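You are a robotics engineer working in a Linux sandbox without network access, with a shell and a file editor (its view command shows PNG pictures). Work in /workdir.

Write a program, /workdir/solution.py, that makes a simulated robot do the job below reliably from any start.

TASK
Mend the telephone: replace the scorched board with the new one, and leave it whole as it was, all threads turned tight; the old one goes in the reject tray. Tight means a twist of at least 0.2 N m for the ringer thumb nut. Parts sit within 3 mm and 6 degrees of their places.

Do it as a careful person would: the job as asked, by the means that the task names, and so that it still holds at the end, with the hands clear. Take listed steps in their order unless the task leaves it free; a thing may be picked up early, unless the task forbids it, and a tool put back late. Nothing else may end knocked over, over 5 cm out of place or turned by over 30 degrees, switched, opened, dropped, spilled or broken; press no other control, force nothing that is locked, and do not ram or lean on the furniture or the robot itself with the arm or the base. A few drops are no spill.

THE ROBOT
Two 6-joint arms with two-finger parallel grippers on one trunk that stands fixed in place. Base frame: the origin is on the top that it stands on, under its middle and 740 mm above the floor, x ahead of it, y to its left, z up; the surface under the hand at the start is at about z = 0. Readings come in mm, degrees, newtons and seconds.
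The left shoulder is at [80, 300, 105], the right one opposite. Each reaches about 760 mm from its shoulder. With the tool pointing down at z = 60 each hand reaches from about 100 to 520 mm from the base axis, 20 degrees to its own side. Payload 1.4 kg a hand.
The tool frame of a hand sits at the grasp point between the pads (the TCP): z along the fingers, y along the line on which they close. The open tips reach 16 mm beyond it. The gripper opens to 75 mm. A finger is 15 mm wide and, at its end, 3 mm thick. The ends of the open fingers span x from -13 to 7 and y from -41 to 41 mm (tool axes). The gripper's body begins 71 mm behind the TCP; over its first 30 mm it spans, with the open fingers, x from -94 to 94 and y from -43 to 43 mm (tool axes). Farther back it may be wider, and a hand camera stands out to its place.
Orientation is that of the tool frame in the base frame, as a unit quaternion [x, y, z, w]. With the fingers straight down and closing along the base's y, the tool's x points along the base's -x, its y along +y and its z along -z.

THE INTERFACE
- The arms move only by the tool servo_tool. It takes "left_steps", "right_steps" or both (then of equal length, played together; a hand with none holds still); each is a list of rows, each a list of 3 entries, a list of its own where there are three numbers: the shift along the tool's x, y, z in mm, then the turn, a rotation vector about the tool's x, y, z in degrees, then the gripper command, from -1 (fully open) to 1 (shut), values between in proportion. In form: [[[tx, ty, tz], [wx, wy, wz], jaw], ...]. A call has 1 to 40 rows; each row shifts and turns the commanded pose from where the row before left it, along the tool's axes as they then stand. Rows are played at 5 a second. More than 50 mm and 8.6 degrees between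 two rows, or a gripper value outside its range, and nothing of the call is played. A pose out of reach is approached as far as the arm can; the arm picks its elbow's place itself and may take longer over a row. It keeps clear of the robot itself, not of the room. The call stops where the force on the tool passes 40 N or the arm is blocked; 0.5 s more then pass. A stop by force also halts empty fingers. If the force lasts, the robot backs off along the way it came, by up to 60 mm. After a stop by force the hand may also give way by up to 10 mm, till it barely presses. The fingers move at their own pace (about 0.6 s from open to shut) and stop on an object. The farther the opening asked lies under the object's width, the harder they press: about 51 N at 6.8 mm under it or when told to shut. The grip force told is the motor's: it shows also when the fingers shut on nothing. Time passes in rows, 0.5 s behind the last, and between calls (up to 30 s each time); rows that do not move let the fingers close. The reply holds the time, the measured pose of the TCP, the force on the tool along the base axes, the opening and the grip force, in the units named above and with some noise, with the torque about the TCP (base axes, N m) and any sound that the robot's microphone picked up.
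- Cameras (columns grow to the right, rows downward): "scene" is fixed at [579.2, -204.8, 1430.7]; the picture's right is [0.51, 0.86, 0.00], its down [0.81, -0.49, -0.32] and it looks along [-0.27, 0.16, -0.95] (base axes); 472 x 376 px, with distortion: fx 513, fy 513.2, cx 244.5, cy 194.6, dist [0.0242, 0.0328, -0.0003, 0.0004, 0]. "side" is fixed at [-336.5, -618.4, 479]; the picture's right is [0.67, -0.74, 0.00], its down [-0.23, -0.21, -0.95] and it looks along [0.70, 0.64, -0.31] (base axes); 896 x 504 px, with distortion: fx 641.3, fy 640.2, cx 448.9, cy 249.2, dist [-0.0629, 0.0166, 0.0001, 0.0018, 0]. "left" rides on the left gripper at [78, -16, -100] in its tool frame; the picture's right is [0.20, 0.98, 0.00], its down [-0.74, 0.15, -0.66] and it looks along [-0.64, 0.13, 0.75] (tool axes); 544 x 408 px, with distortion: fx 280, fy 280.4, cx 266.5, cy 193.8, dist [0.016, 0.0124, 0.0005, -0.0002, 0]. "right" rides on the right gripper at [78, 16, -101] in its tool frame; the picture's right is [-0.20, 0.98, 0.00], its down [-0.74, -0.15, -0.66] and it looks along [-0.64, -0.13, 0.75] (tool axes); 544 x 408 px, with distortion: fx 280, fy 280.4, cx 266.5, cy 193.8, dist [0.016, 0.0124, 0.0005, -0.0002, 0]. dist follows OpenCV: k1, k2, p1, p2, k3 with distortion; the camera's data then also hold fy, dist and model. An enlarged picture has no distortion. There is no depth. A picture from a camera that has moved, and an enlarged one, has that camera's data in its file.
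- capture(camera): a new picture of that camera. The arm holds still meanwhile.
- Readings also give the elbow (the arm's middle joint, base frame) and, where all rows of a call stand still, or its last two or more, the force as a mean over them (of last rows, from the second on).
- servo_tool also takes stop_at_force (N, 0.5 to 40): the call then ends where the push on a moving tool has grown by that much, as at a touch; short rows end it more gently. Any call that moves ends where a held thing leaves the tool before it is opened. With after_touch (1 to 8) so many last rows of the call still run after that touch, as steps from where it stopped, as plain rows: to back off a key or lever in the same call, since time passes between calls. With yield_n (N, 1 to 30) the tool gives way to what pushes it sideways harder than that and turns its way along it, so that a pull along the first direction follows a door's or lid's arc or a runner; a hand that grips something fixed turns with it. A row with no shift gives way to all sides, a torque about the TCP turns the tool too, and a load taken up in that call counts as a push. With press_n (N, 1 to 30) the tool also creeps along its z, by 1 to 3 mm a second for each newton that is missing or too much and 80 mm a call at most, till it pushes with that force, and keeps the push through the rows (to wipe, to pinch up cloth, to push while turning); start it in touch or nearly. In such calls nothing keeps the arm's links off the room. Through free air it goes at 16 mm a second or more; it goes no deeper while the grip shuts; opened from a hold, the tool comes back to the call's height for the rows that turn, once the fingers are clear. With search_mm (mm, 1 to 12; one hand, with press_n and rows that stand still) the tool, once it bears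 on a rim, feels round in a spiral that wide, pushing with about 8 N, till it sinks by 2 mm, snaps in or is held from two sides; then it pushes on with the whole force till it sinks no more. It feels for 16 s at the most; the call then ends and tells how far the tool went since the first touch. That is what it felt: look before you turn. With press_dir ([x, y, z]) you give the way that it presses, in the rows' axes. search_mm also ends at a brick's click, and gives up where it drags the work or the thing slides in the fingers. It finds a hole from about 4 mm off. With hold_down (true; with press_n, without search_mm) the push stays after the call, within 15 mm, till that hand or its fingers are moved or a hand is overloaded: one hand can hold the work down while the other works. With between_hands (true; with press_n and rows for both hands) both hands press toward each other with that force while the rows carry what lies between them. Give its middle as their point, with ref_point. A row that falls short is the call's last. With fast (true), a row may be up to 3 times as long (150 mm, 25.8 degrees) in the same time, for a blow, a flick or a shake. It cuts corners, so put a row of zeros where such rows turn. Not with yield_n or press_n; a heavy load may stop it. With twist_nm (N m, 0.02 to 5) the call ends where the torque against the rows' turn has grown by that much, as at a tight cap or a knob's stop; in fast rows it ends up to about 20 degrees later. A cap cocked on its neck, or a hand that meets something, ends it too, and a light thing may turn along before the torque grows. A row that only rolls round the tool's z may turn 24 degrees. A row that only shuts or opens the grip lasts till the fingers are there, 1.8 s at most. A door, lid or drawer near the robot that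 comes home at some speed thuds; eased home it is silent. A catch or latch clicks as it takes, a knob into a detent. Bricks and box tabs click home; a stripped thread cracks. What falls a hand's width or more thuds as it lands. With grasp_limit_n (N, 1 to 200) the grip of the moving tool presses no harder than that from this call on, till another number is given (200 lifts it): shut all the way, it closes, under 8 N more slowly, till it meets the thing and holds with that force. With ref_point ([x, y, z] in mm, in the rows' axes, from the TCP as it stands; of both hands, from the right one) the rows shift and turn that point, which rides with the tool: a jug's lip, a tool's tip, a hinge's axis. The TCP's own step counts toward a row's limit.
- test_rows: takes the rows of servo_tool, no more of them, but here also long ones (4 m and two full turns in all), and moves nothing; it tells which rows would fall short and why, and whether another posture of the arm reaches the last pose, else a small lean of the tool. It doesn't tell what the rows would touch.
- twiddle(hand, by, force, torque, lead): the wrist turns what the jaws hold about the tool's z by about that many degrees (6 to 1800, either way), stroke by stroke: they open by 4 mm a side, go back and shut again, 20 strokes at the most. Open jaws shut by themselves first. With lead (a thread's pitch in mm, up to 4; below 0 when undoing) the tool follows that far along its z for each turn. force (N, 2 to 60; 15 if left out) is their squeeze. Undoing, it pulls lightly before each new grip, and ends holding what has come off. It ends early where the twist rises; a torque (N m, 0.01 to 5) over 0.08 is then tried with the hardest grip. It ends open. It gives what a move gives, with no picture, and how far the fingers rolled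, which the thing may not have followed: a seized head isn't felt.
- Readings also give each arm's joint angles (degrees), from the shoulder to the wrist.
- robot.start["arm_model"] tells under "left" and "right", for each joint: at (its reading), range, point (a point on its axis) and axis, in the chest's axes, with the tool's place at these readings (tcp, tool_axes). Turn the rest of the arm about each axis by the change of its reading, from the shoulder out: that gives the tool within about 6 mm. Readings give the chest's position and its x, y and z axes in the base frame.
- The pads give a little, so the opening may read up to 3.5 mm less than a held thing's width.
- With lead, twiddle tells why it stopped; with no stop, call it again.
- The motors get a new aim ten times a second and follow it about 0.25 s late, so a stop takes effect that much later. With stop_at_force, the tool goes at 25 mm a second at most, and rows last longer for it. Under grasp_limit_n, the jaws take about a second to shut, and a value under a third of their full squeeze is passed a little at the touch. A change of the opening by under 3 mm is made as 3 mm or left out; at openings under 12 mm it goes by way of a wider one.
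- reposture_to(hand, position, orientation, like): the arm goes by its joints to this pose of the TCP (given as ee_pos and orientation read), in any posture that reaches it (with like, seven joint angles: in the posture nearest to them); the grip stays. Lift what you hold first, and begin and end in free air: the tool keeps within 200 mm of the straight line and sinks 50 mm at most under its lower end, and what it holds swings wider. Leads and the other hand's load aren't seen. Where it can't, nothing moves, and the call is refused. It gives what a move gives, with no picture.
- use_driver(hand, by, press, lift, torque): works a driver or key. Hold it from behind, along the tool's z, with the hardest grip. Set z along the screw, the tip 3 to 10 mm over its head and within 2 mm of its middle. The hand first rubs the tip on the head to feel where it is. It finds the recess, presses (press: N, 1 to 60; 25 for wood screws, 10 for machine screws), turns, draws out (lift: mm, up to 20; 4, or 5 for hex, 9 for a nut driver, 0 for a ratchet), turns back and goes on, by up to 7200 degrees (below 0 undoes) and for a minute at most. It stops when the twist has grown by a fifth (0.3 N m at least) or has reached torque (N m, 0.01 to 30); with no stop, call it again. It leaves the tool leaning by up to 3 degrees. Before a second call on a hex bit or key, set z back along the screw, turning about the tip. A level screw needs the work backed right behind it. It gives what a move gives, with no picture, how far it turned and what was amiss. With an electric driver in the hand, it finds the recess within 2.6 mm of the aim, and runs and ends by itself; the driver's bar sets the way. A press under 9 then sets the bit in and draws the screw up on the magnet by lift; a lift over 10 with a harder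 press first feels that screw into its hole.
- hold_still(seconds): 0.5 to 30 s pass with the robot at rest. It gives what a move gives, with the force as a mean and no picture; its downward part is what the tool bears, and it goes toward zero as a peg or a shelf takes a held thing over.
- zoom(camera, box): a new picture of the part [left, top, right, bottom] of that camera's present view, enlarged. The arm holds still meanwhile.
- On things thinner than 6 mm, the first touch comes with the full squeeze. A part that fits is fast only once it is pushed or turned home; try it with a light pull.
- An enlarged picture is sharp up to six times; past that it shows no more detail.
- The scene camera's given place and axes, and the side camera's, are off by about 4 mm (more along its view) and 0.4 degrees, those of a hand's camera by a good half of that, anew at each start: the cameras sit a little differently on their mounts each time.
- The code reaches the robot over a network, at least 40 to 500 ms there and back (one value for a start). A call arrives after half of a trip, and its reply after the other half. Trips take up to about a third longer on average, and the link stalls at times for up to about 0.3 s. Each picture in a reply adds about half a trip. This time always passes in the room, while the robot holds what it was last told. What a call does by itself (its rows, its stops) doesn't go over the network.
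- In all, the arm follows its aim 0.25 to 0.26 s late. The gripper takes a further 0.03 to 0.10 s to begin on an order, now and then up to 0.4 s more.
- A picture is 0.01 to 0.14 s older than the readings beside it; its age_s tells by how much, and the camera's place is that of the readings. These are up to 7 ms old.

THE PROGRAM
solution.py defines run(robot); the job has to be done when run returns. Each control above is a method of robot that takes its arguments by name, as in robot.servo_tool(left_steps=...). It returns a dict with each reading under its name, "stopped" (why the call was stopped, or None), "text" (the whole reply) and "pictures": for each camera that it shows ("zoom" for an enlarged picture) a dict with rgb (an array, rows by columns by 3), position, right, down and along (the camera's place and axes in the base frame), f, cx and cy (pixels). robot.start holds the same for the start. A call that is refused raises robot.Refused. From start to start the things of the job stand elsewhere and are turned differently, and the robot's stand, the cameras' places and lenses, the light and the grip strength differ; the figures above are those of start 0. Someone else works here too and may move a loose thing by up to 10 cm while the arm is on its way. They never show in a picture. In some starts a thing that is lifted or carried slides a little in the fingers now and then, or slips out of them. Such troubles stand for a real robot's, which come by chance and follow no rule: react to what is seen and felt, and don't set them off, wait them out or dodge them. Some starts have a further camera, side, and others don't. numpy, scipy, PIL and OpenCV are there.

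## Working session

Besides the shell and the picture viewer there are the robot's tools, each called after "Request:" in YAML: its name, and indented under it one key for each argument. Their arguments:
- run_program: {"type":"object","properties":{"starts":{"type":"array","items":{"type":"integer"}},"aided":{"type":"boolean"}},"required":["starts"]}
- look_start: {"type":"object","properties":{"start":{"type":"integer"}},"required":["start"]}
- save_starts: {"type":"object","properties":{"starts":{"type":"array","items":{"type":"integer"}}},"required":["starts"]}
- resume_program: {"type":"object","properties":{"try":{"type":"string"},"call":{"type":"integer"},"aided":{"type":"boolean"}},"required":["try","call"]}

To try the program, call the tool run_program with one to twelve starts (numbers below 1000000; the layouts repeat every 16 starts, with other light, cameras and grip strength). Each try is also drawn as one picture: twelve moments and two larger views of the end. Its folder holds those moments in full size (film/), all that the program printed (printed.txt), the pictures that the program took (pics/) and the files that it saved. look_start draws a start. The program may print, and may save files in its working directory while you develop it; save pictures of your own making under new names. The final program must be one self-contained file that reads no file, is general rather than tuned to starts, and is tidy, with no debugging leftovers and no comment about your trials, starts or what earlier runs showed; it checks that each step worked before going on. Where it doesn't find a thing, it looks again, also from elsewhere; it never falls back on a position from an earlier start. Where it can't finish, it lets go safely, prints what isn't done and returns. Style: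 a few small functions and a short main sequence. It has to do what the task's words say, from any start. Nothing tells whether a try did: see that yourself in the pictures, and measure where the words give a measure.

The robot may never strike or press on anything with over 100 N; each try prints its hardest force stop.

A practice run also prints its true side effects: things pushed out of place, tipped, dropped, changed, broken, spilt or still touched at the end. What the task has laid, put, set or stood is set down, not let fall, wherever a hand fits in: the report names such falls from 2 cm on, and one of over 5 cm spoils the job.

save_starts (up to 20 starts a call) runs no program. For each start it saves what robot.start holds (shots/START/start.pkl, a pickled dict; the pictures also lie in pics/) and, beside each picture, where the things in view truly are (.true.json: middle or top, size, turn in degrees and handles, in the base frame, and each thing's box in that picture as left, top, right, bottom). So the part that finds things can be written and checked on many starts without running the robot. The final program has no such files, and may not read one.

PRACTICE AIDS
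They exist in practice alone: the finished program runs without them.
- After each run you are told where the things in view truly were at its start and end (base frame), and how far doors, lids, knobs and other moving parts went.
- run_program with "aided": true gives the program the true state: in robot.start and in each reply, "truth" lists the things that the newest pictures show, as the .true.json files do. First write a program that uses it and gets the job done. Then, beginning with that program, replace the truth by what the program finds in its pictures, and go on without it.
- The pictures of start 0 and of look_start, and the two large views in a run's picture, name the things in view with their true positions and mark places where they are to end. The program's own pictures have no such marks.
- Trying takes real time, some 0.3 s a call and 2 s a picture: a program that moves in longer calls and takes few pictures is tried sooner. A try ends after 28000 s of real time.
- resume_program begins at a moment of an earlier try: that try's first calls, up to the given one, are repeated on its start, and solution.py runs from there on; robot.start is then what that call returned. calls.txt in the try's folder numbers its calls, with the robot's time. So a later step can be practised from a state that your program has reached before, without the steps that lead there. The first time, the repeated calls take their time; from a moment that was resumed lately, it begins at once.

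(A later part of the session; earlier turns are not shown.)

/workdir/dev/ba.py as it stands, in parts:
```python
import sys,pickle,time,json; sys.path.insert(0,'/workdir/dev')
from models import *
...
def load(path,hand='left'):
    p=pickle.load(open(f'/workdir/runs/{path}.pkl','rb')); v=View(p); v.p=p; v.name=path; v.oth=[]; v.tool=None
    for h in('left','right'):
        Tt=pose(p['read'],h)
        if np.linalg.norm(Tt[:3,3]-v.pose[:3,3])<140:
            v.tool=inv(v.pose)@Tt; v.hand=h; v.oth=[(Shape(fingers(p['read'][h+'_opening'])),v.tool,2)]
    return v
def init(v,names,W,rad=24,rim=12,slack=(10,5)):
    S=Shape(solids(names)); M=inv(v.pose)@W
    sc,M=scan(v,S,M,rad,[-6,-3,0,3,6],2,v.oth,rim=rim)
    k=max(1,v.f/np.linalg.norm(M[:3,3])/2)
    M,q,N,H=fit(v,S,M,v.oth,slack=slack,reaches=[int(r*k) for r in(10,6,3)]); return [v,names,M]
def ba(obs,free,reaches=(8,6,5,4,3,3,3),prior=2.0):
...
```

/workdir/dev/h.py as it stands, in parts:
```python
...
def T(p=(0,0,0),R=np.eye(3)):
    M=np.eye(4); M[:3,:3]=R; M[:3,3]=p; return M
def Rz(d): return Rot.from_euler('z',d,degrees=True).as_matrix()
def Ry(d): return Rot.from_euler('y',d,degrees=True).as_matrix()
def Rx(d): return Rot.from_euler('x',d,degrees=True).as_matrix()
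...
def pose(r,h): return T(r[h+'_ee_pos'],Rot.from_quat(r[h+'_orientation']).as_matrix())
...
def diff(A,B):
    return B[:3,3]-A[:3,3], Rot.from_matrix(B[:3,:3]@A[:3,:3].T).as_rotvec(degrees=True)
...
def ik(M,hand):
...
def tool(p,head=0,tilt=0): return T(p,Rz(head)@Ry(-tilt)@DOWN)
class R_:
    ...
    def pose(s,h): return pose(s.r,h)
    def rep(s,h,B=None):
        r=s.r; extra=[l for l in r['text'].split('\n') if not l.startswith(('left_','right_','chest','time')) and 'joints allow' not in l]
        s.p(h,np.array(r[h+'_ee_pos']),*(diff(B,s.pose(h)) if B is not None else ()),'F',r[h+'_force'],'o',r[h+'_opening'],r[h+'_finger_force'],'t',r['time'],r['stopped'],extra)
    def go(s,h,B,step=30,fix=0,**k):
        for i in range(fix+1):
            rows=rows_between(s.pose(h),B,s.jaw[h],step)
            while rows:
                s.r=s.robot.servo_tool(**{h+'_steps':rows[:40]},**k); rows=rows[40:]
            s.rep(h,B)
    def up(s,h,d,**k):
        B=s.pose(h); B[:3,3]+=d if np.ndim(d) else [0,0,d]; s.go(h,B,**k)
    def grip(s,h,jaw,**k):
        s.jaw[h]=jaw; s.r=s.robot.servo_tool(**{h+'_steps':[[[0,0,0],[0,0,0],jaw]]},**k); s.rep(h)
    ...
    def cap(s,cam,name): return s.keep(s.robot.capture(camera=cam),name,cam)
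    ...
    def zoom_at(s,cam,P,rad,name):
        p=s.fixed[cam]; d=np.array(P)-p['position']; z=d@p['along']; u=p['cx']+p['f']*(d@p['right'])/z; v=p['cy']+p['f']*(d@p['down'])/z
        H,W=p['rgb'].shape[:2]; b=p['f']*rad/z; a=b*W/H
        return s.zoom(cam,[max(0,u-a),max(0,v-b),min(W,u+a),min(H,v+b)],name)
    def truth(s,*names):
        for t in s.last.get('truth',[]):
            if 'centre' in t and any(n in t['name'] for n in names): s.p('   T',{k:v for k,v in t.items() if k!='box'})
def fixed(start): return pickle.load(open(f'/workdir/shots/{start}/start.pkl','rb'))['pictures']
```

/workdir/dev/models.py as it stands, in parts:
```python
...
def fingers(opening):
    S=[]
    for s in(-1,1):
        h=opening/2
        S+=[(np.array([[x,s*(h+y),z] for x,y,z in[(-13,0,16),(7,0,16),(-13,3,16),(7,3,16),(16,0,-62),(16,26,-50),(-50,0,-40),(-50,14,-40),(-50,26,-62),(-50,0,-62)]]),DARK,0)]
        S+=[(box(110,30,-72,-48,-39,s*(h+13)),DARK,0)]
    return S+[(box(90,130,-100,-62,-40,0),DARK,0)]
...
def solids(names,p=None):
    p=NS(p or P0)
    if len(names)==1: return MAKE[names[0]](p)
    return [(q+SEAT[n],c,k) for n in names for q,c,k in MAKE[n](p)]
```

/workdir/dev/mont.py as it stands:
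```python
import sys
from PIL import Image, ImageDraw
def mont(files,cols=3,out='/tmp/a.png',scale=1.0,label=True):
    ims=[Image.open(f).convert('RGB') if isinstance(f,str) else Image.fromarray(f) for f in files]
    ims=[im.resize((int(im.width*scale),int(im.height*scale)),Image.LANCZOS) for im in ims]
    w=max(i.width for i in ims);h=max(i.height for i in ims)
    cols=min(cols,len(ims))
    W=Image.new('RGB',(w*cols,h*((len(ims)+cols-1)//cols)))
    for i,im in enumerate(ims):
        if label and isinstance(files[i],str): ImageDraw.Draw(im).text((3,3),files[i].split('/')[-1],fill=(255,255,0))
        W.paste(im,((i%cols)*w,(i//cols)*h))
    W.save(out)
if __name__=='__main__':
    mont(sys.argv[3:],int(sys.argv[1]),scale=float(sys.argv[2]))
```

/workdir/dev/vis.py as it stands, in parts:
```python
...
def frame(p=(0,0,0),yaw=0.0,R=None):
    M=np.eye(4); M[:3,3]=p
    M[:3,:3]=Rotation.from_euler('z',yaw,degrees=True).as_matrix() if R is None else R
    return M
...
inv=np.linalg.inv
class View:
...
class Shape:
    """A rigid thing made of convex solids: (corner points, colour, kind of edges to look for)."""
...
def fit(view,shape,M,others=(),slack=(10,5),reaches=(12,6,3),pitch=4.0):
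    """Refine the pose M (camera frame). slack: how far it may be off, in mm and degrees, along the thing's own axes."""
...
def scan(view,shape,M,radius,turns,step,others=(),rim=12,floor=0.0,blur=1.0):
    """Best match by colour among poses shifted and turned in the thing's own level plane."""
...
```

View /tmp/a.png

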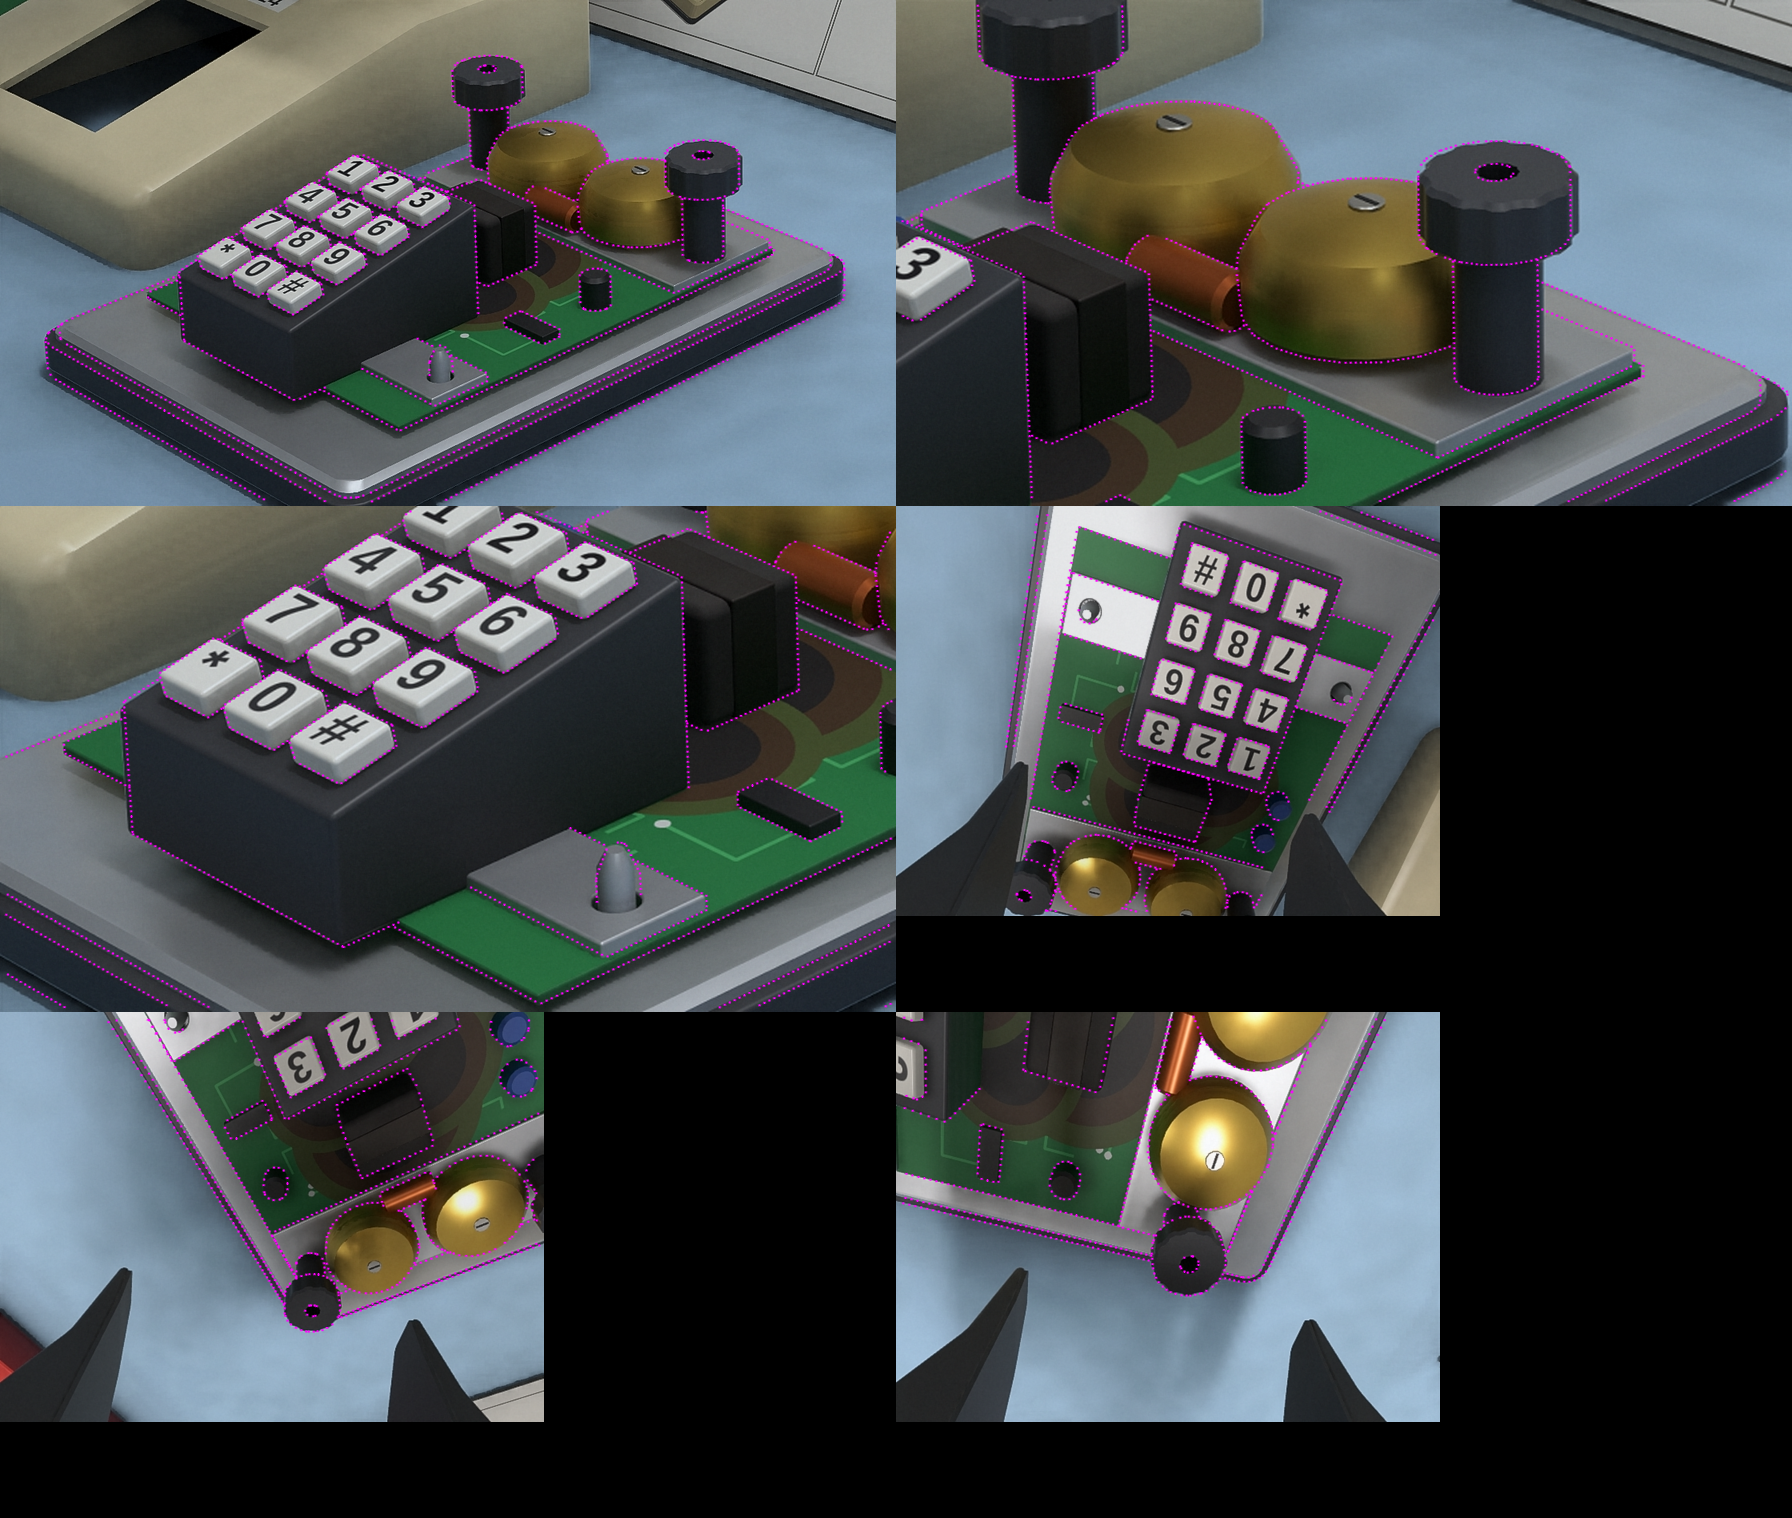

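```bash
cd /workdir; cat > dev/t3.py <<'E'
from ba import *
from h import ik
W=frame([270,72,0],-91); N=['base','old','ringer','nutL','nutR','keypad']
for i in range(8):
    v,n,M=init(load(f'006_start0/h{i}'),N,W); Tt=pose(v.p['read'],'left'); q=ik(Tt,'left')
    print(q,ik(W@inv(M)@v.tool,'left')-q)
E
cd dev; python3 t3.py; cat >> h.py <<'E'
import models
from models import View,Shape,solids,fingers,scan,fit,frame,inv,draw
class X_(R_):
    err=np.eye(4)
    def see(s,h,names,W,name,rad=20,held=None,rim=12):
        p=s.cap(h,name); v=View(p); Tt=s.pose(h); tl=inv(v.pose)@Tt; oth=[(Shape(fingers(s.r[h+'_opening'])),tl,2)]
        if held: oth.append((Shape(solids([held[0]])),tl@held[1],2))
        S=Shape(solids(names)); M=tl@inv(s.true(h))@W
        sc,M=scan(v,S,M,rad,[-4,0,4],2,oth,rim=rim); M,q,N,H=fit(v,S,M,oth)
        Tr=W@inv(M)@tl; s.dp=Tr[:3,3]-Tt[:3,3]; s.dR=Tr[:3,:3]@Tt[:3,:3].T
        s.p('   see',name,round(sc,2),round(q,2),N,'err',*diff(Tt,Tr),'dq',ik(Tr,h)-ik(Tt,h),'true',Tr[:3,3]); return Tr
    dp=np.array([-8,-11,-5.]); dR=Rot.from_rotvec([-3,-2,4.4],degrees=True).as_matrix()
    def true(s,h): P=s.pose(h); return T(P[:3,3]+s.dp,s.dR@P[:3,:3])
    def to(s,h,B,**k): s.go(h,T(B[:3,3]-s.dp,s.dR.T@B[:3,:3]),**k)
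E
cat > ../solution.py <<'E'
import sys; sys.path.insert(0,'/workdir/dev')
from h import *
def run(robot):
    a=X_(robot); a.fixed=fixed(0); L='left'; W=frame([270,72,0],-91); N=['base','old','ringer','nutL','nutR','keypad']
    G=W@tool([0,-50,37],90,0); up=lambda G,d:T([0,0,d])@G
    a.to(L,up(G,100)); a.to(L,up(G,50),fix=1); a.see(L,N,W,'k0'); a.to(L,up(G,50),fix=1); a.see(L,N,W,'k1')
    a.to(L,G,step=10,fix=1); a.see(L,N,W,'k2'); a.grip(L,1); a.see(L,N,W,'k3')
    a.to(L,up(G,30),step=5); a.cap(L,'k4'); a.truth('keypad'); a.to(L,up(G,80)); a.cap(L,'k5'); a.zoom_at('side',[220,72,90],70,'ks')
    P=T([-60,-150,0])@G
    a.to(L,up(P,80)); a.to(L,up(P,0)); a.to(L,up(P,-30),step=5,stop_at_force=4); a.grip(L,-1); a.up(L,40); a.cap(L,'k6'); a.truth('keypad'); a.up(L,70)
    N.remove('keypad')
    G=W@tool([-52,62,55],45,0)
    a.to(L,up(G,60)); a.grip(L,0); a.to(L,up(G,35),fix=1); a.see(L,N,W,'n0'); a.to(L,up(G,35),fix=1); a.see(L,N,W,'n1')
    a.to(L,G,step=10,fix=1); a.see(L,N,W,'n2'); a.zoom_at('side',[334,123,55],50,'ns0')
    for i in range(3):
        a.r=robot.twiddle(hand=L,by=-360,force=30,lead=-1); a.rep(L); a.p(a.r['left_joint angles']); a.zoom_at('side',[334,123,55],50,f'ns{i+1}'); a.cap(L,f'n{i+3}'); a.truth('ringer','base')
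E
```

```text
[39.57 18.96 76.13 84.81 90.23 39.46] [ 1.1  -3.01  4.46 -5.12 -0.74  5.59]
[35.38 28.91 69.18 87.3  86.29 35.67] [ 1.09 -3.67  5.8  -6.2  -0.66  5.41]
[40.66 19.79 82.99 85.12 83.32 39.85] [ 1.32 -2.99  4.45 -5.83 -0.68  5.74]
[47.96 26.89 67.54 85.68 89.69  3.44] [ 1.31 -3.07  5.11 -5.57 -0.86  5.75]
[50.95 28.97 65.27 87.82 91.15 -7.6 ] [ 1.17 -3.08  5.36 -5.85 -0.93  5.8 ]
[ 50.59  37.59  58.88  87.51  93.33 -40.51] [ 1.35 -3.86  7.05 -6.74 -0.72  5.71]
[ 63.85  22.4   83.13  79.24  92.78 -27.49] [ 1.64 -1.97  3.95 -5.42 -0.85  6.12]
[ 63.19  11.43  91.72  77.96  94.29 -76.6 ] [ 1.88 -1.98  3.31 -4.47 -0.93  6.12]
```

Request:
resume_program:
  try: "006_start0"
  call: 97
  aided: true

```text
start 0: the program ran to its end; ended at 295 s after 45 calls; force stops 0; side effects: none; picture: runs/007_start0/film.png
truly, at the start (base frame, mm): telephone base middle [270.0, 72.0, 16.0], turned -91.0 degrees; new board middle [262.0, 423.0, 20.0], turned -88.0 degrees; telephone keypad middle [220.0, 73.0, 41.0], turned -91.0 degrees; telephone handset middle [322.0, 71.0, 95.0], turned -91.0 degrees; telephone housing middle [270.0, 72.0, 62.0], turned -91.0 degrees; reject tray top [345.0, -250.0, 4.0], turned -90.0 degrees; reject tray middle [345.0, -250.0, 16.0], turned -90.0 degrees; leaflet middle [576.0, 180.0, 133.0], turned -87.0 degrees; antistatic pad middle [262.0, 422.0, 4.0], turned -91.0 degrees; closure cover middle [365.0, -505.0, 22.0], turned 0.0 degrees; cover thumb nut middle [359.0, -640.0, 8.0], turned 90.0 degrees; tray thumb nut middle [485.0, -640.0, 8.0], turned 90.0 degrees; cover thumb nut middle [297.0, -640.0, 8.0], turned 90.0 degrees; cover thumb nut middle [235.0, -640.0, 8.0], turned 90.0 degrees
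truly, at the end (base frame, mm): telephone base middle [271.0, 75.0, 16.0], turned -93.0 degrees; new board middle [262.0, 423.0, 20.0], turned -88.0 degrees; bell ringer middle [333.0, 73.0, 32.0], turned -93.0 degrees; telephone keypad middle [153.0, -78.0, 21.0], turned -91.0 degrees; telephone handset middle [68.0, 542.0, 24.0], turned 47.0 degrees; ringer thumb nut middle [336.0, 125.0, 43.0], turned -100.0 degrees; ringer thumb nut middle [331.0, 21.0, 40.0], turned -92.0 degrees; telephone housing middle [334.0, 257.0, 50.0], turned -91.0 degrees; scorched board middle [276.0, 75.0, 30.0], turned -93.0 degrees; reject tray top [345.0, -250.0, 4.0], turned -90.0 degrees; cover thumb nut middle [235.0, -640.0, 8.0], turned 90.0 degrees; closure cover middle [365.0, -505.0, 22.0], turned 0.0 degrees; cover thumb nut middle [297.0, -640.0, 8.0], turned 90.0 degrees; leaflet middle [576.0, 180.0, 133.0], turned -87.0 degrees; cover thumb nut middle [359.0, -640.0, 8.0], turned 90.0 degrees; antistatic pad middle [262.0, 422.0, 4.0], turned -91.0 degrees
```

```bash
cd /workdir/runs/007_start0; sed "s/'stops so far: 3'//; s/'size.*'yaw'//" log.txt | cut -c1-330; tail -10 calls.txt; python3 ../../dev/mont.py 3 0.7 k3.png k5.png ks.png n2.png ns0.png ns3.png
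```

```text
left [229.   83.9 142.4] [0.99 0.03 0.4 ] [-0.01 -0.06 -0.45] F [-0.2, -0.4, 0.4] o 75.0 0.1 t 99.2 None []
left [227.7  85.   94.3] [-0.31  1.13  2.3 ] [-0.01 -0.2   0.24] F [-1.1, -0.7, 0.1] o 75.0 0.0 t 100.2 None []
left [227.7  83.8  91.5] [-0.31 -0.07 -0.5 ] [-0.36 -0.18  0.02] F [1.3, -1.2, 0.5] o 75.0 0.0 t 101.0 None []
   see k0 0.82 0.58 913 err [ -6.21 -13.91  -4.72] [-3.11 -2.51  4.24] dq [ 1.97 -2.67  3.66 -4.93 -0.38  6.2 ] true [221.49  69.89  86.78]
left [227.   86.1  91.2] [ 0.78 -0.69 -0.52] [-0.23 -0.24 -0.04] F [0.7, 0.2, 0.2] o 75.0 0.0 t 102.2 None []
left [225.2  87.9  91.8] [-1.02  1.11  0.08] [ 0.25  0.2  -0.03] F [0.3, -0.1, -1.2] o 75.0 0.0 t 103.0 None []
   see k1 0.85 0.58 928 err [ -6.22 -14.14  -5.  ] [-3.19 -2.65  4.27] dq [ 1.99 -2.79  3.76 -5.08 -0.46  6.24] true [218.98  73.76  86.8 ]
left [226.1  86.1  42.3] [-0.13 -0.91  0.3 ] [ 0.17  0.07 -0.01] F [-0.4, -0.4, -0.2] o 75.0 0.0 t 105.0 None []
left [226.   87.3  41.9] [-0.23  0.29 -0.1 ] [0.29 0.17 0.11] F [0.3, -0.4, 0.4] o 75.0 0.0 t 105.7 None []
   see k2 0.77 0.55 908 err [ -5.09 -13.35  -4.88] [-3.17 -2.45  4.27] dq [ 1.63 -2.43  3.52 -5.07 -0.63  5.88] true [220.91  73.95  37.02]
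left [226.5  86.   41.8] F [0.6, -1.2, 0.8] o 55.4 51.2 t 107.7 None []
   see k3 0.78 0.58 867 err [ -5.06 -13.75  -4.98] [-2.67 -2.3   4.39] dq [ 1.8  -1.94  3.02 -4.57 -0.38  6.17] true [221.44  72.25  36.82]
left [224.2  88.3  67. ] [-0.87  1.67 -4.98] [0.48 0.63 0.23] F [0.3, -0.8, -1.6] o 55.4 50.5 t 110.0 None []
   T {'name': 'telephone keypad', 'centre': [218.0, 76.0, 66.0], : -91.0, 'tilt': 0, 'foot_top_z': [45.0, 88.0]}
left [224.9  88.7 121.6] [-0.17  2.07 -0.38] [-0.02 -0.14 -0.  ] F [-0.7, 0.8, -2.1] o 55.4 51.0 t 111.2 None []
left [167.2 -62.  124.8] [2.13 1.37 2.82] [-0.17 -0.83  0.1 ] F [-0.5, 1.3, -1.7] o 55.4 51.0 t 113.7 None []
left [163.2 -66.   44.9] [-1.87 -2.63  2.92] [-0.24 -0.02  0.  ] F [-0.6, -1.0, -0.8] o 55.4 51.4 t 114.9 None []
left [163.1 -63.7  24.9] [-1.97 -0.33 12.92] [-0.02 -0.03 -0.12] F [0.2, -1.0, -0.1] o 55.4 51.0 t 116.7 stopped in row 6 (left hand): the force on the tool changed by as much as was asked; the commanded pose now lies on the row's line, as far along as the tool got [, "stopped in row 6 (left hand): the force on the tool changed 
left [162.6 -63.8  25.4] F [0.4, -0.1, 0.1] o 75.0 0.1 t 117.7 None []
left [162.5 -63.7  60.2] [-0.1  0.1 -5.2] [ 0.35  0.21 -0.  ] F [-0.3, 0.7, -0.7] o 75.0 0.1 t 118.7 None []
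   T {'name': 'telephone keypad', 'centre': [153.0, -78.0, 21.0], : -91.0, 'tilt': 0, 'foot_top_z': [0.0, 43.0]}
left [162.9 -63.  123. ] [ 0.4  0.7 -7.2] [ 0.11 -0.01 -0.  ] F [-0.8, 1.6, -1.6] o 75.0 0.1 t 120.1 None ['left hand out of reach, approached as far as the arm can: row 3 (row 3: joint 4 at its end (1 is at the shoulder); short by 7.0 mm and 0.0 degrees)', ]
left [337.  136.  121.4] [-0.96 -0.66  1.42] [-0.34  0.21  0.45] F [-0.2, 0.0, -1.1] o 75.0 0.1 t 122.5 None []
left [337.1 136.5 121.4] F [-0.1, 0.6, 0.3] o 38.1 0.1 t 123.5 None []
left [339.3 135.8  99.7] [ 1.34 -0.86  4.72] [-0.44 -0.5  -0.07] F [0.8, -0.5, 0.6] o 38.1 0.0 t 124.2 None []
left [337.6 137.2  94.3] [-0.36  0.54 -0.68] [ 0.17 -0.02 -0.07] F [-0.5, -0.9, -0.3] o 38.1 0.1 t 125.0 None []
   see n0 0.77 0.53 552 err [-7.34 -9.45 -3.59] [-2.29 -3.12  4.64] dq [ 1.19 -3.56  5.   -5.2  -0.32  5.83] true [330.26 127.75  90.71]
left [338.7 132.6  91. ] [-1.54  0.24 -2.59] [0.03 0.   0.18] F [0.0, -0.3, 0.9] o 38.1 0.1 t 126.2 None []
left [341.2 132.4  93.8] [0.96 0.04 0.21] [ 0.04 -0.    0.33] F [-2.0, 0.4, -0.8] o 38.1 0.0 t 127.1 None []
   see n1 0.78 0.55 557 err [-7.48 -9.39 -3.88] [-2.48 -3.4   4.56] dq [ 1.18 -4.04  5.76 -5.91 -0.34  5.72] true [333.72 123.01  89.92]
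left [341.2 132.2  61.6] [ 0.82 -0.1   2.72] [-0.07 -0.06 -0.01] F [-0.1, -0.1, 0.6] o 38.1 0.0 t 128.8 None []
left [340.2 132.   59.7] [-0.18 -0.3   0.82] [-0.02  0.05 -0.06] F [1.1, -0.4, 1.7] o 38.1 0.0 t 129.6 None []
   see n2 0.75 0.55 551 err [-6.79 -7.98 -4.08] [-2.43 -3.14  4.64] dq [ 0.87 -3.66  5.39 -5.69 -0.48  5.49] true [333.41 124.02  55.62]
left [341.8 130.9  60.8] F [0.8, -0.5, 0.0] o 74.7 0.0 t 206.0 None [, 'fingers rolled: -360.0', 'strokes: 5']
[34.2, 26.0, 0.0, 88.0, 69.6, 90.8, -21.4]
   T {'name': 'telephone base', 'centre': [271.0, 74.0, 16.0], : -92.0, 'tilt': 0, 'foot_top_z': [0.0, 32.0]}
   T {'name': 'bell ringer', 'centre': [333.0, 72.0, 32.0], : -92.0, 'tilt': 0, 'foot_top_z': [20.0, 43.0]}
   T {'name': 'ringer thumb nut', 'centre': [336.0, 124.0, 41.0], : -96.0, 'tilt': 0, 'foot_top_z': [24.0, 59.0]}
   T {'name': 'ringer thumb nut', 'centre': [332.0, 20.0, 40.0], : -92.0, 'tilt': 0, 'foot_top_z': [23.0, 58.0]}
left [335.2 131.9  58.8] F [-0.7, 0.4, -1.1] o 37.6 0.0 t 244.0 None [, 'fingers rolled: -360.0', 'strokes: 5']
[24.2, 17.4, 0.0, 99.7, 68.2, 91.0, 87.2]
   T {'name': 'telephone base', 'centre': [271.0, 75.0, 16.0], : -92.0, 'tilt': 0, 'foot_top_z': [0.0, 32.0]}
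   T {'name': 'bell ringer', 'centre': [332.0, 72.0, 32.0], : -92.0, 'tilt': 0, 'foot_top_z': [20.0, 43.0]}
   T {'name': 'ringer thumb nut', 'centre': [336.0, 124.0, 42.0], : -98.0, 'tilt': 0, 'foot_top_z': [25.0, 60.0]}
   T {'name': 'ringer thumb nut', 'centre': [331.0, 20.0, 40.0], : -92.0, 'tilt': 0, 'foot_top_z': [23.0, 58.0]}
left [335.5 131.7  57.1] F [0.7, 0.0, 0.3] o 75.0 0.0 t 294.9 None [, 'fingers rolled: -360.0', 'strokes: 3']
[23.9, 19.2, 0.0, 98.0, 69.5, 90.7, 85.0]
   T {'name': 'telephone base', 'centre': [271.0, 75.0, 16.0], : -93.0, 'tilt': 0, 'foot_top_z': [0.0, 32.0]}
   T {'name': 'bell ringer', 'centre': [333.0, 73.0, 32.0], : -93.0, 'tilt': 0, 'foot_top_z': [20.0, 43.0]}
   T {'name': 'ringer thumb nut', 'centre': [336.0, 125.0, 43.0], : -100.0, 'tilt': 0, 'foot_top_z': [26.0, 61.0]}
   T {'name': 'ringer thumb nut', 'centre': [331.0, 21.0, 40.0], : -92.0, 'tilt': 0, 'foot_top_z': [23.0, 58.0]}
133 130.0 s zoom
134 206.0 s twiddle
135 206.0 s zoom
136 206.5 s capture
137 244.0 s twiddle
138 244.1 s zoom
139 244.6 s capture
140 294.9 s twiddle
141 294.9 s zoom
142 295.3 s capture
```

View /tmp/a.png

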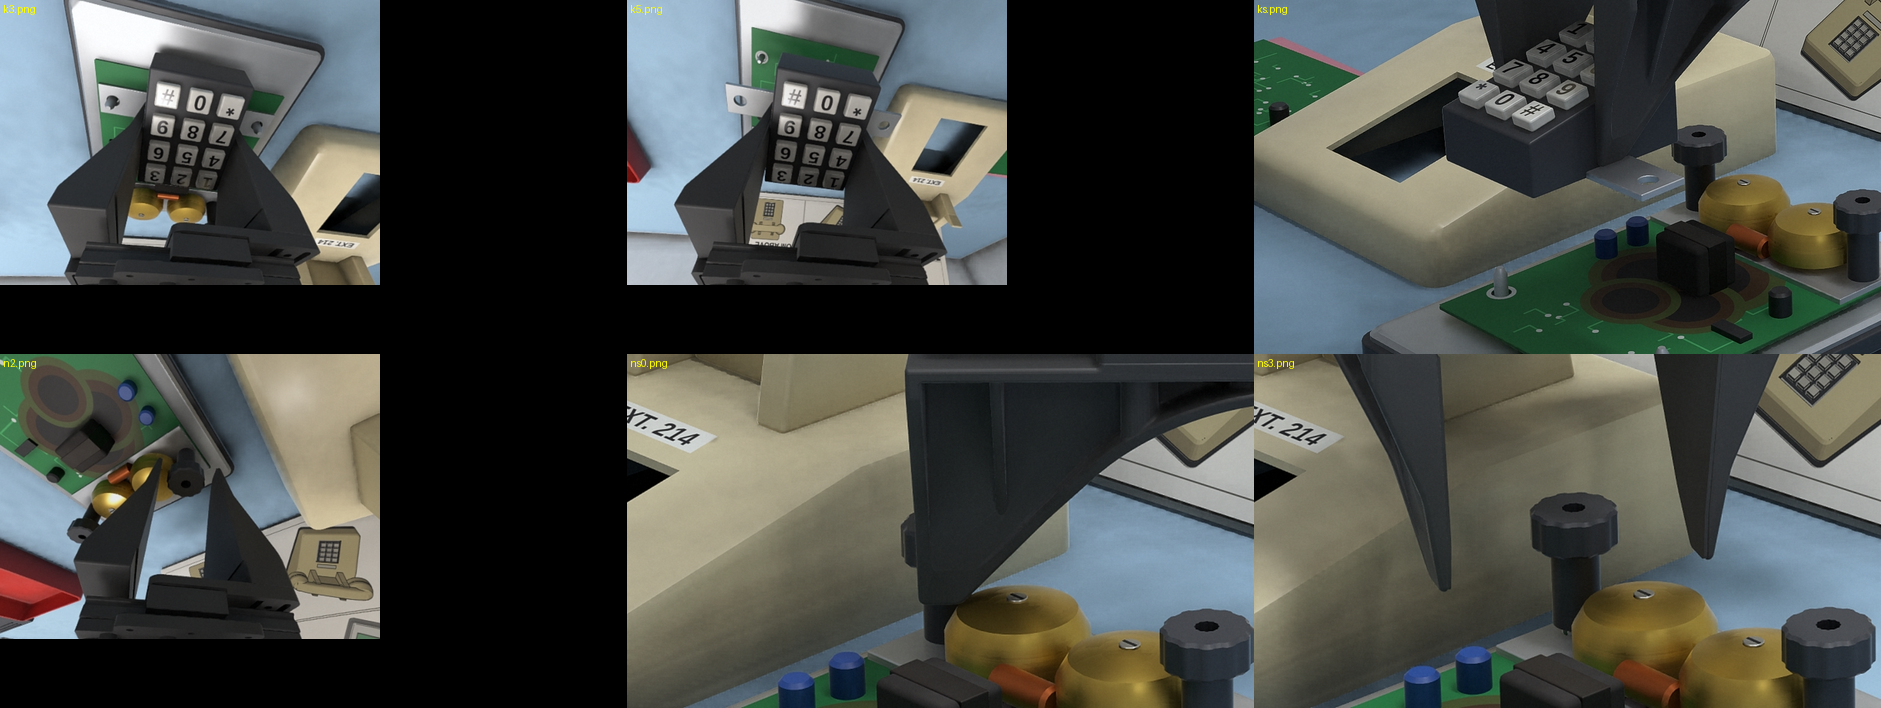

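```bash
cd /workdir
cat > solution.py <<'E'
import sys; sys.path.insert(0,'/workdir/dev')
from h import *
def run(robot):
    a=X_(robot); L='left'; W=frame([270,72,0],-91); N=['base','old','ringer','nutL','nutR','keypad']
    rng=np.random.default_rng(0); G=[]
    while len(G)<36:
        hd=rng.uniform(-150,60); t=rng.uniform(-15,20); z=rng.uniform(125,170)
        p=np.array([255,72,z])+rng.uniform(-25,25,3)*[1,1,0]-Rz(hd)@[max(0,t)*3-10,0,0]
        g=tool(p,hd,t)@T(R=Rx(rng.uniform(-10,10))); q=ik(g,L)
        if q is not None and q[3]<84 and abs(q[5])<112: G.append(g)
    G.sort(key=lambda g:ik(g,L)[5]//40)
    D=[]
    def rec(n): Tr=a.see(L,N,W,n); D.append((a.pose(L),Tr,a.r['left_joint angles']))
    for i,g in enumerate(G): a.go(L,g); rec(f'c{i}')
    g=tool([260,72,120],-30,0)
    for i,d in enumerate([T([20,0,0]),T([-20,0,0]),T([0,20,0]),T([0,-20,0]),T([0,0,20]),T([0,0,-20]),T(R=Rz(10)),T(R=Rz(-10)),T(R=Rx(10)),T(R=Rx(-10)),T(R=Ry(8)),T(R=Ry(-8))]):
        a.go(L,g@d); a.go(L,g); rec(f'r{i}')
    pickle.dump(D,open('D.pkl','wb'))
E
```

```text
(no output)
```

Request:
resume_program:
  try: "006_start0"
  call: 97

```text
start 0: the program ran to its end; ended at 190 s after 108 calls; force stops 0; side effects: none; picture: runs/008_start0/film.png
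truly, at the start (base frame, mm): telephone base middle [270.0, 72.0, 16.0], turned -91.0 degrees; new board middle [262.0, 423.0, 20.0], turned -88.0 degrees; telephone keypad middle [220.0, 73.0, 41.0], turned -91.0 degrees; telephone handset middle [322.0, 71.0, 95.0], turned -91.0 degrees; telephone housing middle [270.0, 72.0, 62.0], turned -91.0 degrees; reject tray top [345.0, -250.0, 4.0], turned -90.0 degrees; reject tray middle [345.0, -250.0, 16.0], turned -90.0 degrees; leaflet middle [576.0, 180.0, 133.0], turned -87.0 degrees; antistatic pad middle [262.0, 422.0, 4.0], turned -91.0 degrees; closure cover middle [365.0, -505.0, 22.0], turned 0.0 degrees; cover thumb nut middle [359.0, -640.0, 8.0], turned 90.0 degrees; tray thumb nut middle [485.0, -640.0, 8.0], turned 90.0 degrees; cover thumb nut middle [297.0, -640.0, 8.0], turned 90.0 degrees; cover thumb nut middle [235.0, -640.0, 8.0], turned 90.0 degrees
truly, at the end (base frame, mm): telephone base middle [270.0, 72.0, 16.0], turned -91.0 degrees; new board middle [262.0, 423.0, 20.0], turned -88.0 degrees; bell ringer middle [332.0, 71.0, 31.0], turned -91.0 degrees; telephone keypad middle [220.0, 73.0, 41.0], turned -91.0 degrees; telephone handset middle [68.0, 542.0, 24.0], turned 47.0 degrees; ringer thumb nut middle [334.0, 123.0, 40.0], turned -91.0 degrees; ringer thumb nut middle [332.0, 19.0, 40.0], turned -91.0 degrees; telephone housing middle [334.0, 257.0, 50.0], turned -91.0 degrees; scorched board middle [275.0, 72.0, 30.0], turned -91.0 degrees; reject tray top [345.0, -250.0, 4.0], turned -90.0 degrees; cover thumb nut middle [235.0, -640.0, 8.0], turned 90.0 degrees; closure cover middle [365.0, -505.0, 22.0], turned 0.0 degrees; cover thumb nut middle [297.0, -640.0, 8.0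], turned 90.0 degrees; cover thumb nut middle [359.0, -640.0, 8.0], turned 90.0 degrees; reject tray middle [345.0, -250.0, 16.0], turned -90.0 degrees; leaflet middle [576.0, 180.0, 133.0], turned -87.0 degrees
```

```bash
cd /workdir/runs/008_start0; grep see log.txt | cut -c1-150 | tail -14; grep -c stopped log.txt
```

```text
   see c34 0.76 0.56 805 err [ -2.77 -12.7   -1.46] [-3.77 -2.    4.33] dq [ 1.94 -1.85  2.59 -3.61 -0.6   6.42] true [236.73  55.1  144.04]
   see c35 0.72 0.59 845 err [ -0.48 -10.83   0.31] [-2.63 -2.66  4.15] dq [ 1.9  -2.82  3.06 -4.18 -0.05  6.07] true [253.72  80.17 133.31]
   see r0 0.78 0.64 850 err [ -8.23 -13.38  -4.37] [-3.37 -1.82  4.28] dq [ 1.64 -2.77  4.06 -5.02 -0.71  5.94] true [250.17  57.32 113.73]
   see r1 0.82 0.63 830 err [ -6.7  -12.33  -4.37] [-3.15 -1.89  4.49] dq [ 1.35 -2.7   4.   -4.92 -0.62  5.86] true [256.8   59.27 116.53]
   see r2 0.82 0.63 837 err [ -6.71 -12.29  -4.49] [-3.24 -1.94  4.48] dq [ 1.37 -2.79  4.08 -5.03 -0.62  5.88] true [253.49  63.31 116.41]
   see r3 0.8 0.63 847 err [ -7.91 -13.25  -4.31] [-3.25 -1.88  4.23] dq [ 1.62 -2.73  4.01 -4.97 -0.63  5.87] true [251.99  55.25 114.79]
   see r4 0.81 0.63 842 err [ -7.77 -13.44  -4.46] [-3.25 -1.98  4.26] dq [ 1.66 -2.75  4.03 -5.04 -0.59  5.94] true [252.63  60.66 112.74]
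   see r5 0.8 0.63 829 err [ -6.91 -12.59  -4.29] [-3.22 -1.87  4.48] dq [ 1.42 -2.71  3.97 -4.92 -0.62  5.92] true [252.99  59.51 119.11]
   see r6 0.79 0.63 852 err [ -8.14 -13.35  -4.34] [-3.27 -1.88  4.16] dq [ 1.66 -2.75  4.03 -5.   -0.64  5.85] true [251.46  56.45 114.46]
   see r7 0.81 0.63 846 err [ -6.94 -12.73  -4.41] [-3.25 -1.87  4.52] dq [ 1.43 -2.72  3.99 -4.97 -0.66  5.97] true [252.56  61.17 115.49]
   see r8 0.82 0.63 835 err [ -6.9  -12.29  -4.34] [-3.31 -1.81  4.46] dq [ 1.34 -2.83  4.14 -5.07 -0.72  5.84] true [253.7   61.11 116.86]
   see r9 0.8 0.63 854 err [ -8.14 -13.46  -4.67] [-3.25 -1.9   4.24] dq [ 1.69 -2.67  4.   -4.96 -0.6   5.95] true [250.66  56.34 114.03]
   see r10 0.8 0.62 849 err [ -7.11 -12.62  -4.5 ] [-3.16 -1.77  4.51] dq [ 1.38 -2.72  4.07 -4.99 -0.74  5.91] true [255.49  59.08 114.7 ]
   see r11 0.81 0.64 849 err [ -8.05 -13.43  -4.45] [-3.35 -1.9   4.17] dq [ 1.7  -2.73  4.   -4.98 -0.6   5.9 ] true [249.55  59.17 115.65]
0
```

```bash
cd /workdir; cat >> dev/h.py <<'E'
def fk(q,hand):
    side=1 if hand=='left' else -1
    M=T([60,300*side,105],Rz(-side*q[0]))@T([20,0,0],Ry(q[1]))@T([0,0,264],Ry(q[2]-90))@T([245,0,60],Ry(q[3]+90))@T([0,0,74],Rx(-side*(q[4]-90)))@T(R=Rz(-side*q[5]))
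    return M@T([44,0,166.25])
E
cat > dev/t4.py <<'E'
from h import *
from scipy.optimize import least_squares
D=pickle.load(open('/workdir/runs/008_start0/D.pkl','rb'))
print(fk(ik(D[0][0],'left'),'left')-D[0][0])
Q=np.array([ik(d[0],'left') for d in D])
def X(x): return T(x[:3],Rot.from_rotvec(x[3:],degrees=True).as_matrix())
def res(x,use,raw=False):
    y=np.zeros(24); y[use]=x; out=[]
    for q,d in zip(Q,D):
        s=np.radians; t3=np.sin(s(q[1]+q[2]+q[3])); t2=np.cos(s(q[1]+q[2]-103.8)); t1=np.sin(s(q[1]))
        dq=y[:6]+[0,y[18]*t1,y[19]*t2,y[20]*t3,y[21]*np.sin(s(q[4]-90)),y[22]*q[5]/100]
        dp,dr=diff(X(y[12:18])@fk(q+dq,'left')@X(y[6:12]),d[1]); out.append(np.r_[dp,dr*3])
    if raw: return np.array(out)/[1,1,1,3,3,3]
    return np.r_[np.ravel(out),x*0.05]
for use in (range(6),range(12),range(6,18),range(18),list(range(12))+list(range(18,23)),range(23)):
    use=list(use); r=least_squares(res,np.zeros(len(use)),args=(use,),loss='soft_l1'); e=res(r.x,use,True)
    print(len(use),r.x,'\n   rms',np.sqrt((e**2).mean(0)),'med',np.median(abs(e),0))
E
cd dev; python3 t4.py
```

```text
[[-0.  0.  0. -0.]
 [ 0.  0. -0.  0.]
 [-0.  0.  0. -0.]
 [ 0.  0.  0.  0.]]
6 [ 1.75 -2.61  3.55 -4.65 -0.49  5.99] 
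   rms [1.6  1.27 1.73 0.4  0.39 0.2 ] med [0.85 0.89 1.32 0.28 0.19 0.19]
12 [ 1.61 -2.49  4.95 -6.01 -0.79  3.79 -0.69 -2.22 -6.65 -0.23 -0.31 -2.04] 
   rms [1.07 1.23 1.74 0.34 0.43 0.2 ] med [0.7  0.9  1.39 0.22 0.21 0.18]
12 [ -0.65  -4.37  -5.26   0.35  -0.45  -2.97   0.05 -22.12 -11.89  -2.74  -1.74   1.23] 
   rms [1.24 1.38 2.43 0.36 0.41 0.24] med [0.82 1.21 1.95 0.17 0.25 0.21]
18 [  1.89  -0.76  -0.56  -3.08  -1.79   2.59   0.45  -2.11   0.27   0.01  -0.15  -0.95  -0.57   2.04 -11.27   1.29  -0.2    2.76] 
   rms [0.57 0.49 0.29 0.17 0.12 0.16] med [0.5  0.39 0.25 0.07 0.09 0.16]
17 [  1.59  -2.91  16.37  -5.38  -0.83   3.8   -0.75  -2.26  -3.86  -0.19  -0.44  -2.02   2.32 -12.01   0.11  -1.37  -0.02] 
   rms [0.82 1.33 0.7  0.55 0.24 0.19] med [0.6  1.07 0.28 0.27 0.1  0.17]
23 [ 1.6  -0.66 -1.01 -3.24 -1.81  2.59  0.4  -2.15  0.96  0.02 -0.21 -0.94 -0.6   0.8  -8.81  0.99 -0.5   2.48  0.36  0.91  0.34 -0.35 -0.01] 
   rms [0.55 0.51 0.3  0.17 0.11 0.16] med [0.48 0.38 0.26 0.06 0.09 0.16]
```

```bash
cd /workdir; cat >> dev/h.py <<'E'
def X6(x): return T(x[:3],Rot.from_rotvec(x[3:],degrees=True).as_matrix())
CAL=np.array([1.89,-0.76,-0.56,-3.08,-1.79,2.59,0.45,-2.11,0.27,0.01,-0.15,-0.95,-0.57,2.04,-11.27,1.29,-0.2,2.76])
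class Y_(R_):
    def model(s,A,h): return X6(CAL[12:])@fk(ik(A,h)+CAL[:6],h)@X6(CAL[6:12])
    def unmodel(s,G,h): return fk(ik(inv(X6(CAL[12:]))@G@inv(X6(CAL[6:12])),h)-CAL[:6],h)
    def true(s,h): return s.model(s.pose(h),h)
    def to(s,h,G,**k): s.go(h,s.unmodel(G,h),**k)
    def see(s,h,names,W,name,rad=10,held=None,rim=12,slack=(10,5)):
        p=s.cap(h,name); v=View(p); tl=inv(v.pose)@s.pose(h); oth=[(Shape(fingers(s.r[h+'_opening'])),tl,2)]
        if held: oth.append((Shape(solids([held[0]])),tl@held[1],2))
        S=Shape(solids(names)); M=tl@inv(s.true(h))@W
        if rad: sc,M=scan(v,S,M,rad,[-4,0,4],2,oth,rim=rim)
        M,q,N,H=fit(v,S,M,oth,slack=slack,reaches=(12,6,3) if rad else (6,3)); W2=s.true(h)@inv(tl)@M
        s.p('   see',name,round(q,2),N,'moved',*diff(W,W2)); return W2
    def path(s,h,Gs,jaws,**k):
        A=s.pose(h); rows=[]
        for G,j in zip(Gs,jaws):
            B=s.unmodel(G,h); D=inv(A)@B; rows.append([D[:3,3].tolist(),Rot.from_matrix(D[:3,:3]).as_rotvec(degrees=True).tolist(),j]); A=B
        s.jaw[h]=jaws[-1]; s.r=s.robot.servo_tool(**{h+'_steps':rows},**k); s.rep(h,B)
def jaw(w): return 1-w/37.5
up=lambda G,d:T([0,0,d])@G
E
sed -i "s/extra=\[l for l in r\['text'\].split('\\\\n') if not l.startswith(('left_','right_','chest','time'))/extra=[l for l in r['text'].split('\\\\n') if not l.startswith(('left_','right_','chest','time','stops so','stopped'))/; s/'F',r\[h+'_force'\],/'F',r[h+'_force'],r[h+'_ft_torque'],/; s/r\['time'\],r\['stopped'\],extra/r['time'],(r['stopped'] or '')[:90],extra/" dev/h.py
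sed -i "s/s.p('   T',{k:v for k,v in t.items() if k!='box'})/s.p('   T',t['name'],t['centre'],t['yaw'],t['tilt'],t['foot_top_z'])/" dev/h.py
cat > solution.py <<'E'
import sys; sys.path.insert(0,'/workdir/dev')
from h import *
def run(robot):
    a=Y_(robot); a.fixed=fixed(0); L='left'; W=frame([270,72,0],-91); N=['base','old','ringer','nutR']; a.jaw[L]=0
    z=55
    for i in range(24):
        G=lambda hd,dz=0:W@tool([-52,62,z+dz],hd,0)
        if i%2==0:
            a.to(L,G(-40),fix=1); W=a.see(L,N,W,f'n{i}'); a.truth('ringer thumb','base')
        a.to(L,G(-40),fix=1)
        a.grip(L,1); z0=a.true(L)[2,3]
        hs=np.linspace(-40,140,24)[1:]
        a.path(L,[G(h,(h+40)/360) for h in hs],[1]*23); z+=0.5
        if i>=9:
            a.up(L,8,step=4,stop_at_force=3); a.p('rise',a.true(L)[2,3]-z0)
            if a.true(L)[2,3]-z0>4: a.cap(L,'free'); a.truth('ringer'); break
        a.grip(L,jaw(36))
        a.path(L,[G(h) for h in np.linspace(140,-40,24)[1:]],[jaw(36)]*23)
E
```

```text
(no output)
```

Request:
resume_program:
  try: "007_start0"
  call: 133
  aided: true

```text
start 0: the program crashed; ended at 187 s after 30 calls; force stops 0; side effects: tel thumb nut is still touched; picture: runs/009_start0/film.png
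truly, at the start (base frame, mm): telephone base middle [270.0, 72.0, 16.0], turned -91.0 degrees; new board middle [262.0, 423.0, 20.0], turned -88.0 degrees; telephone keypad middle [220.0, 73.0, 41.0], turned -91.0 degrees; telephone handset middle [322.0, 71.0, 95.0], turned -91.0 degrees; telephone housing middle [270.0, 72.0, 62.0], turned -91.0 degrees; reject tray top [345.0, -250.0, 4.0], turned -90.0 degrees; reject tray middle [345.0, -250.0, 16.0], turned -90.0 degrees; leaflet middle [576.0, 180.0, 133.0], turned -87.0 degrees; antistatic pad middle [262.0, 422.0, 4.0], turned -91.0 degrees; closure cover middle [365.0, -505.0, 22.0], turned 0.0 degrees; cover thumb nut middle [359.0, -640.0, 8.0], turned 90.0 degrees; tray thumb nut middle [485.0, -640.0, 8.0], turned 90.0 degrees; cover thumb nut middle [297.0, -640.0, 8.0], turned 90.0 degrees; cover thumb nut middle [235.0, -640.0, 8.0], turned 90.0 degrees
truly, at the end (base frame, mm): telephone base middle [269.0, 72.0, 16.0], turned -91.0 degrees; new board middle [262.0, 423.0, 20.0], turned -88.0 degrees; bell ringer middle [331.0, 71.0, 32.0], turned -91.0 degrees; telephone keypad middle [153.0, -78.0, 21.0], turned -91.0 degrees; telephone handset middle [68.0, 542.0, 24.0], turned 47.0 degrees; ringer thumb nut middle [333.0, 123.0, 42.0], turned -176.0 degrees; ringer thumb nut middle [331.0, 19.0, 40.0], turned -91.0 degrees; telephone housing middle [334.0, 257.0, 50.0], turned -91.0 degrees; scorched board middle [274.0, 72.0, 30.0], turned -91.0 degrees; reject tray top [345.0, -250.0, 4.0], turned -90.0 degrees; cover thumb nut middle [235.0, -640.0, 8.0], turned 90.0 degrees; closure cover middle [365.0, -505.0, 22.0], turned 0.0 degrees; cover thumb nut middle [297.0, -640.0, 8.0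], turned 90.0 degrees; leaflet middle [576.0, 180.0, 133.0], turned -87.0 degrees; cover thumb nut middle [359.0, -640.0, 8.0], turned 90.0 degrees; cover thumb nut middle [421.0, -640.0, 8.0], turned 90.0 degrees
Traceback (most recent call last):
  File "solution.py", line 18, in run
    a.path(L,[G(h) for h in np.linspace(140,-40,24)[1:]],[jaw(36)]*23)
    ~~~~~~^^^^^^^^^^^^^^^^^^^^^^^^^^^^^^^^^^^^^^^^^^^^^^^^^^^^^^^^^^^^
  File "/workdir/dev/h.py", line 108, in path
    s.jaw[h]=jaws[-1]; s.r=s.robot.servo_tool(**{h+'_steps':rows},**k); s.rep(h,B)
                           ~~~~~~~~~~~~~~~~~~^^^^^^^^^^^^^^^^^^^^^^^^^
Refused: row 1 steps farther than a row can; nothing moved
```

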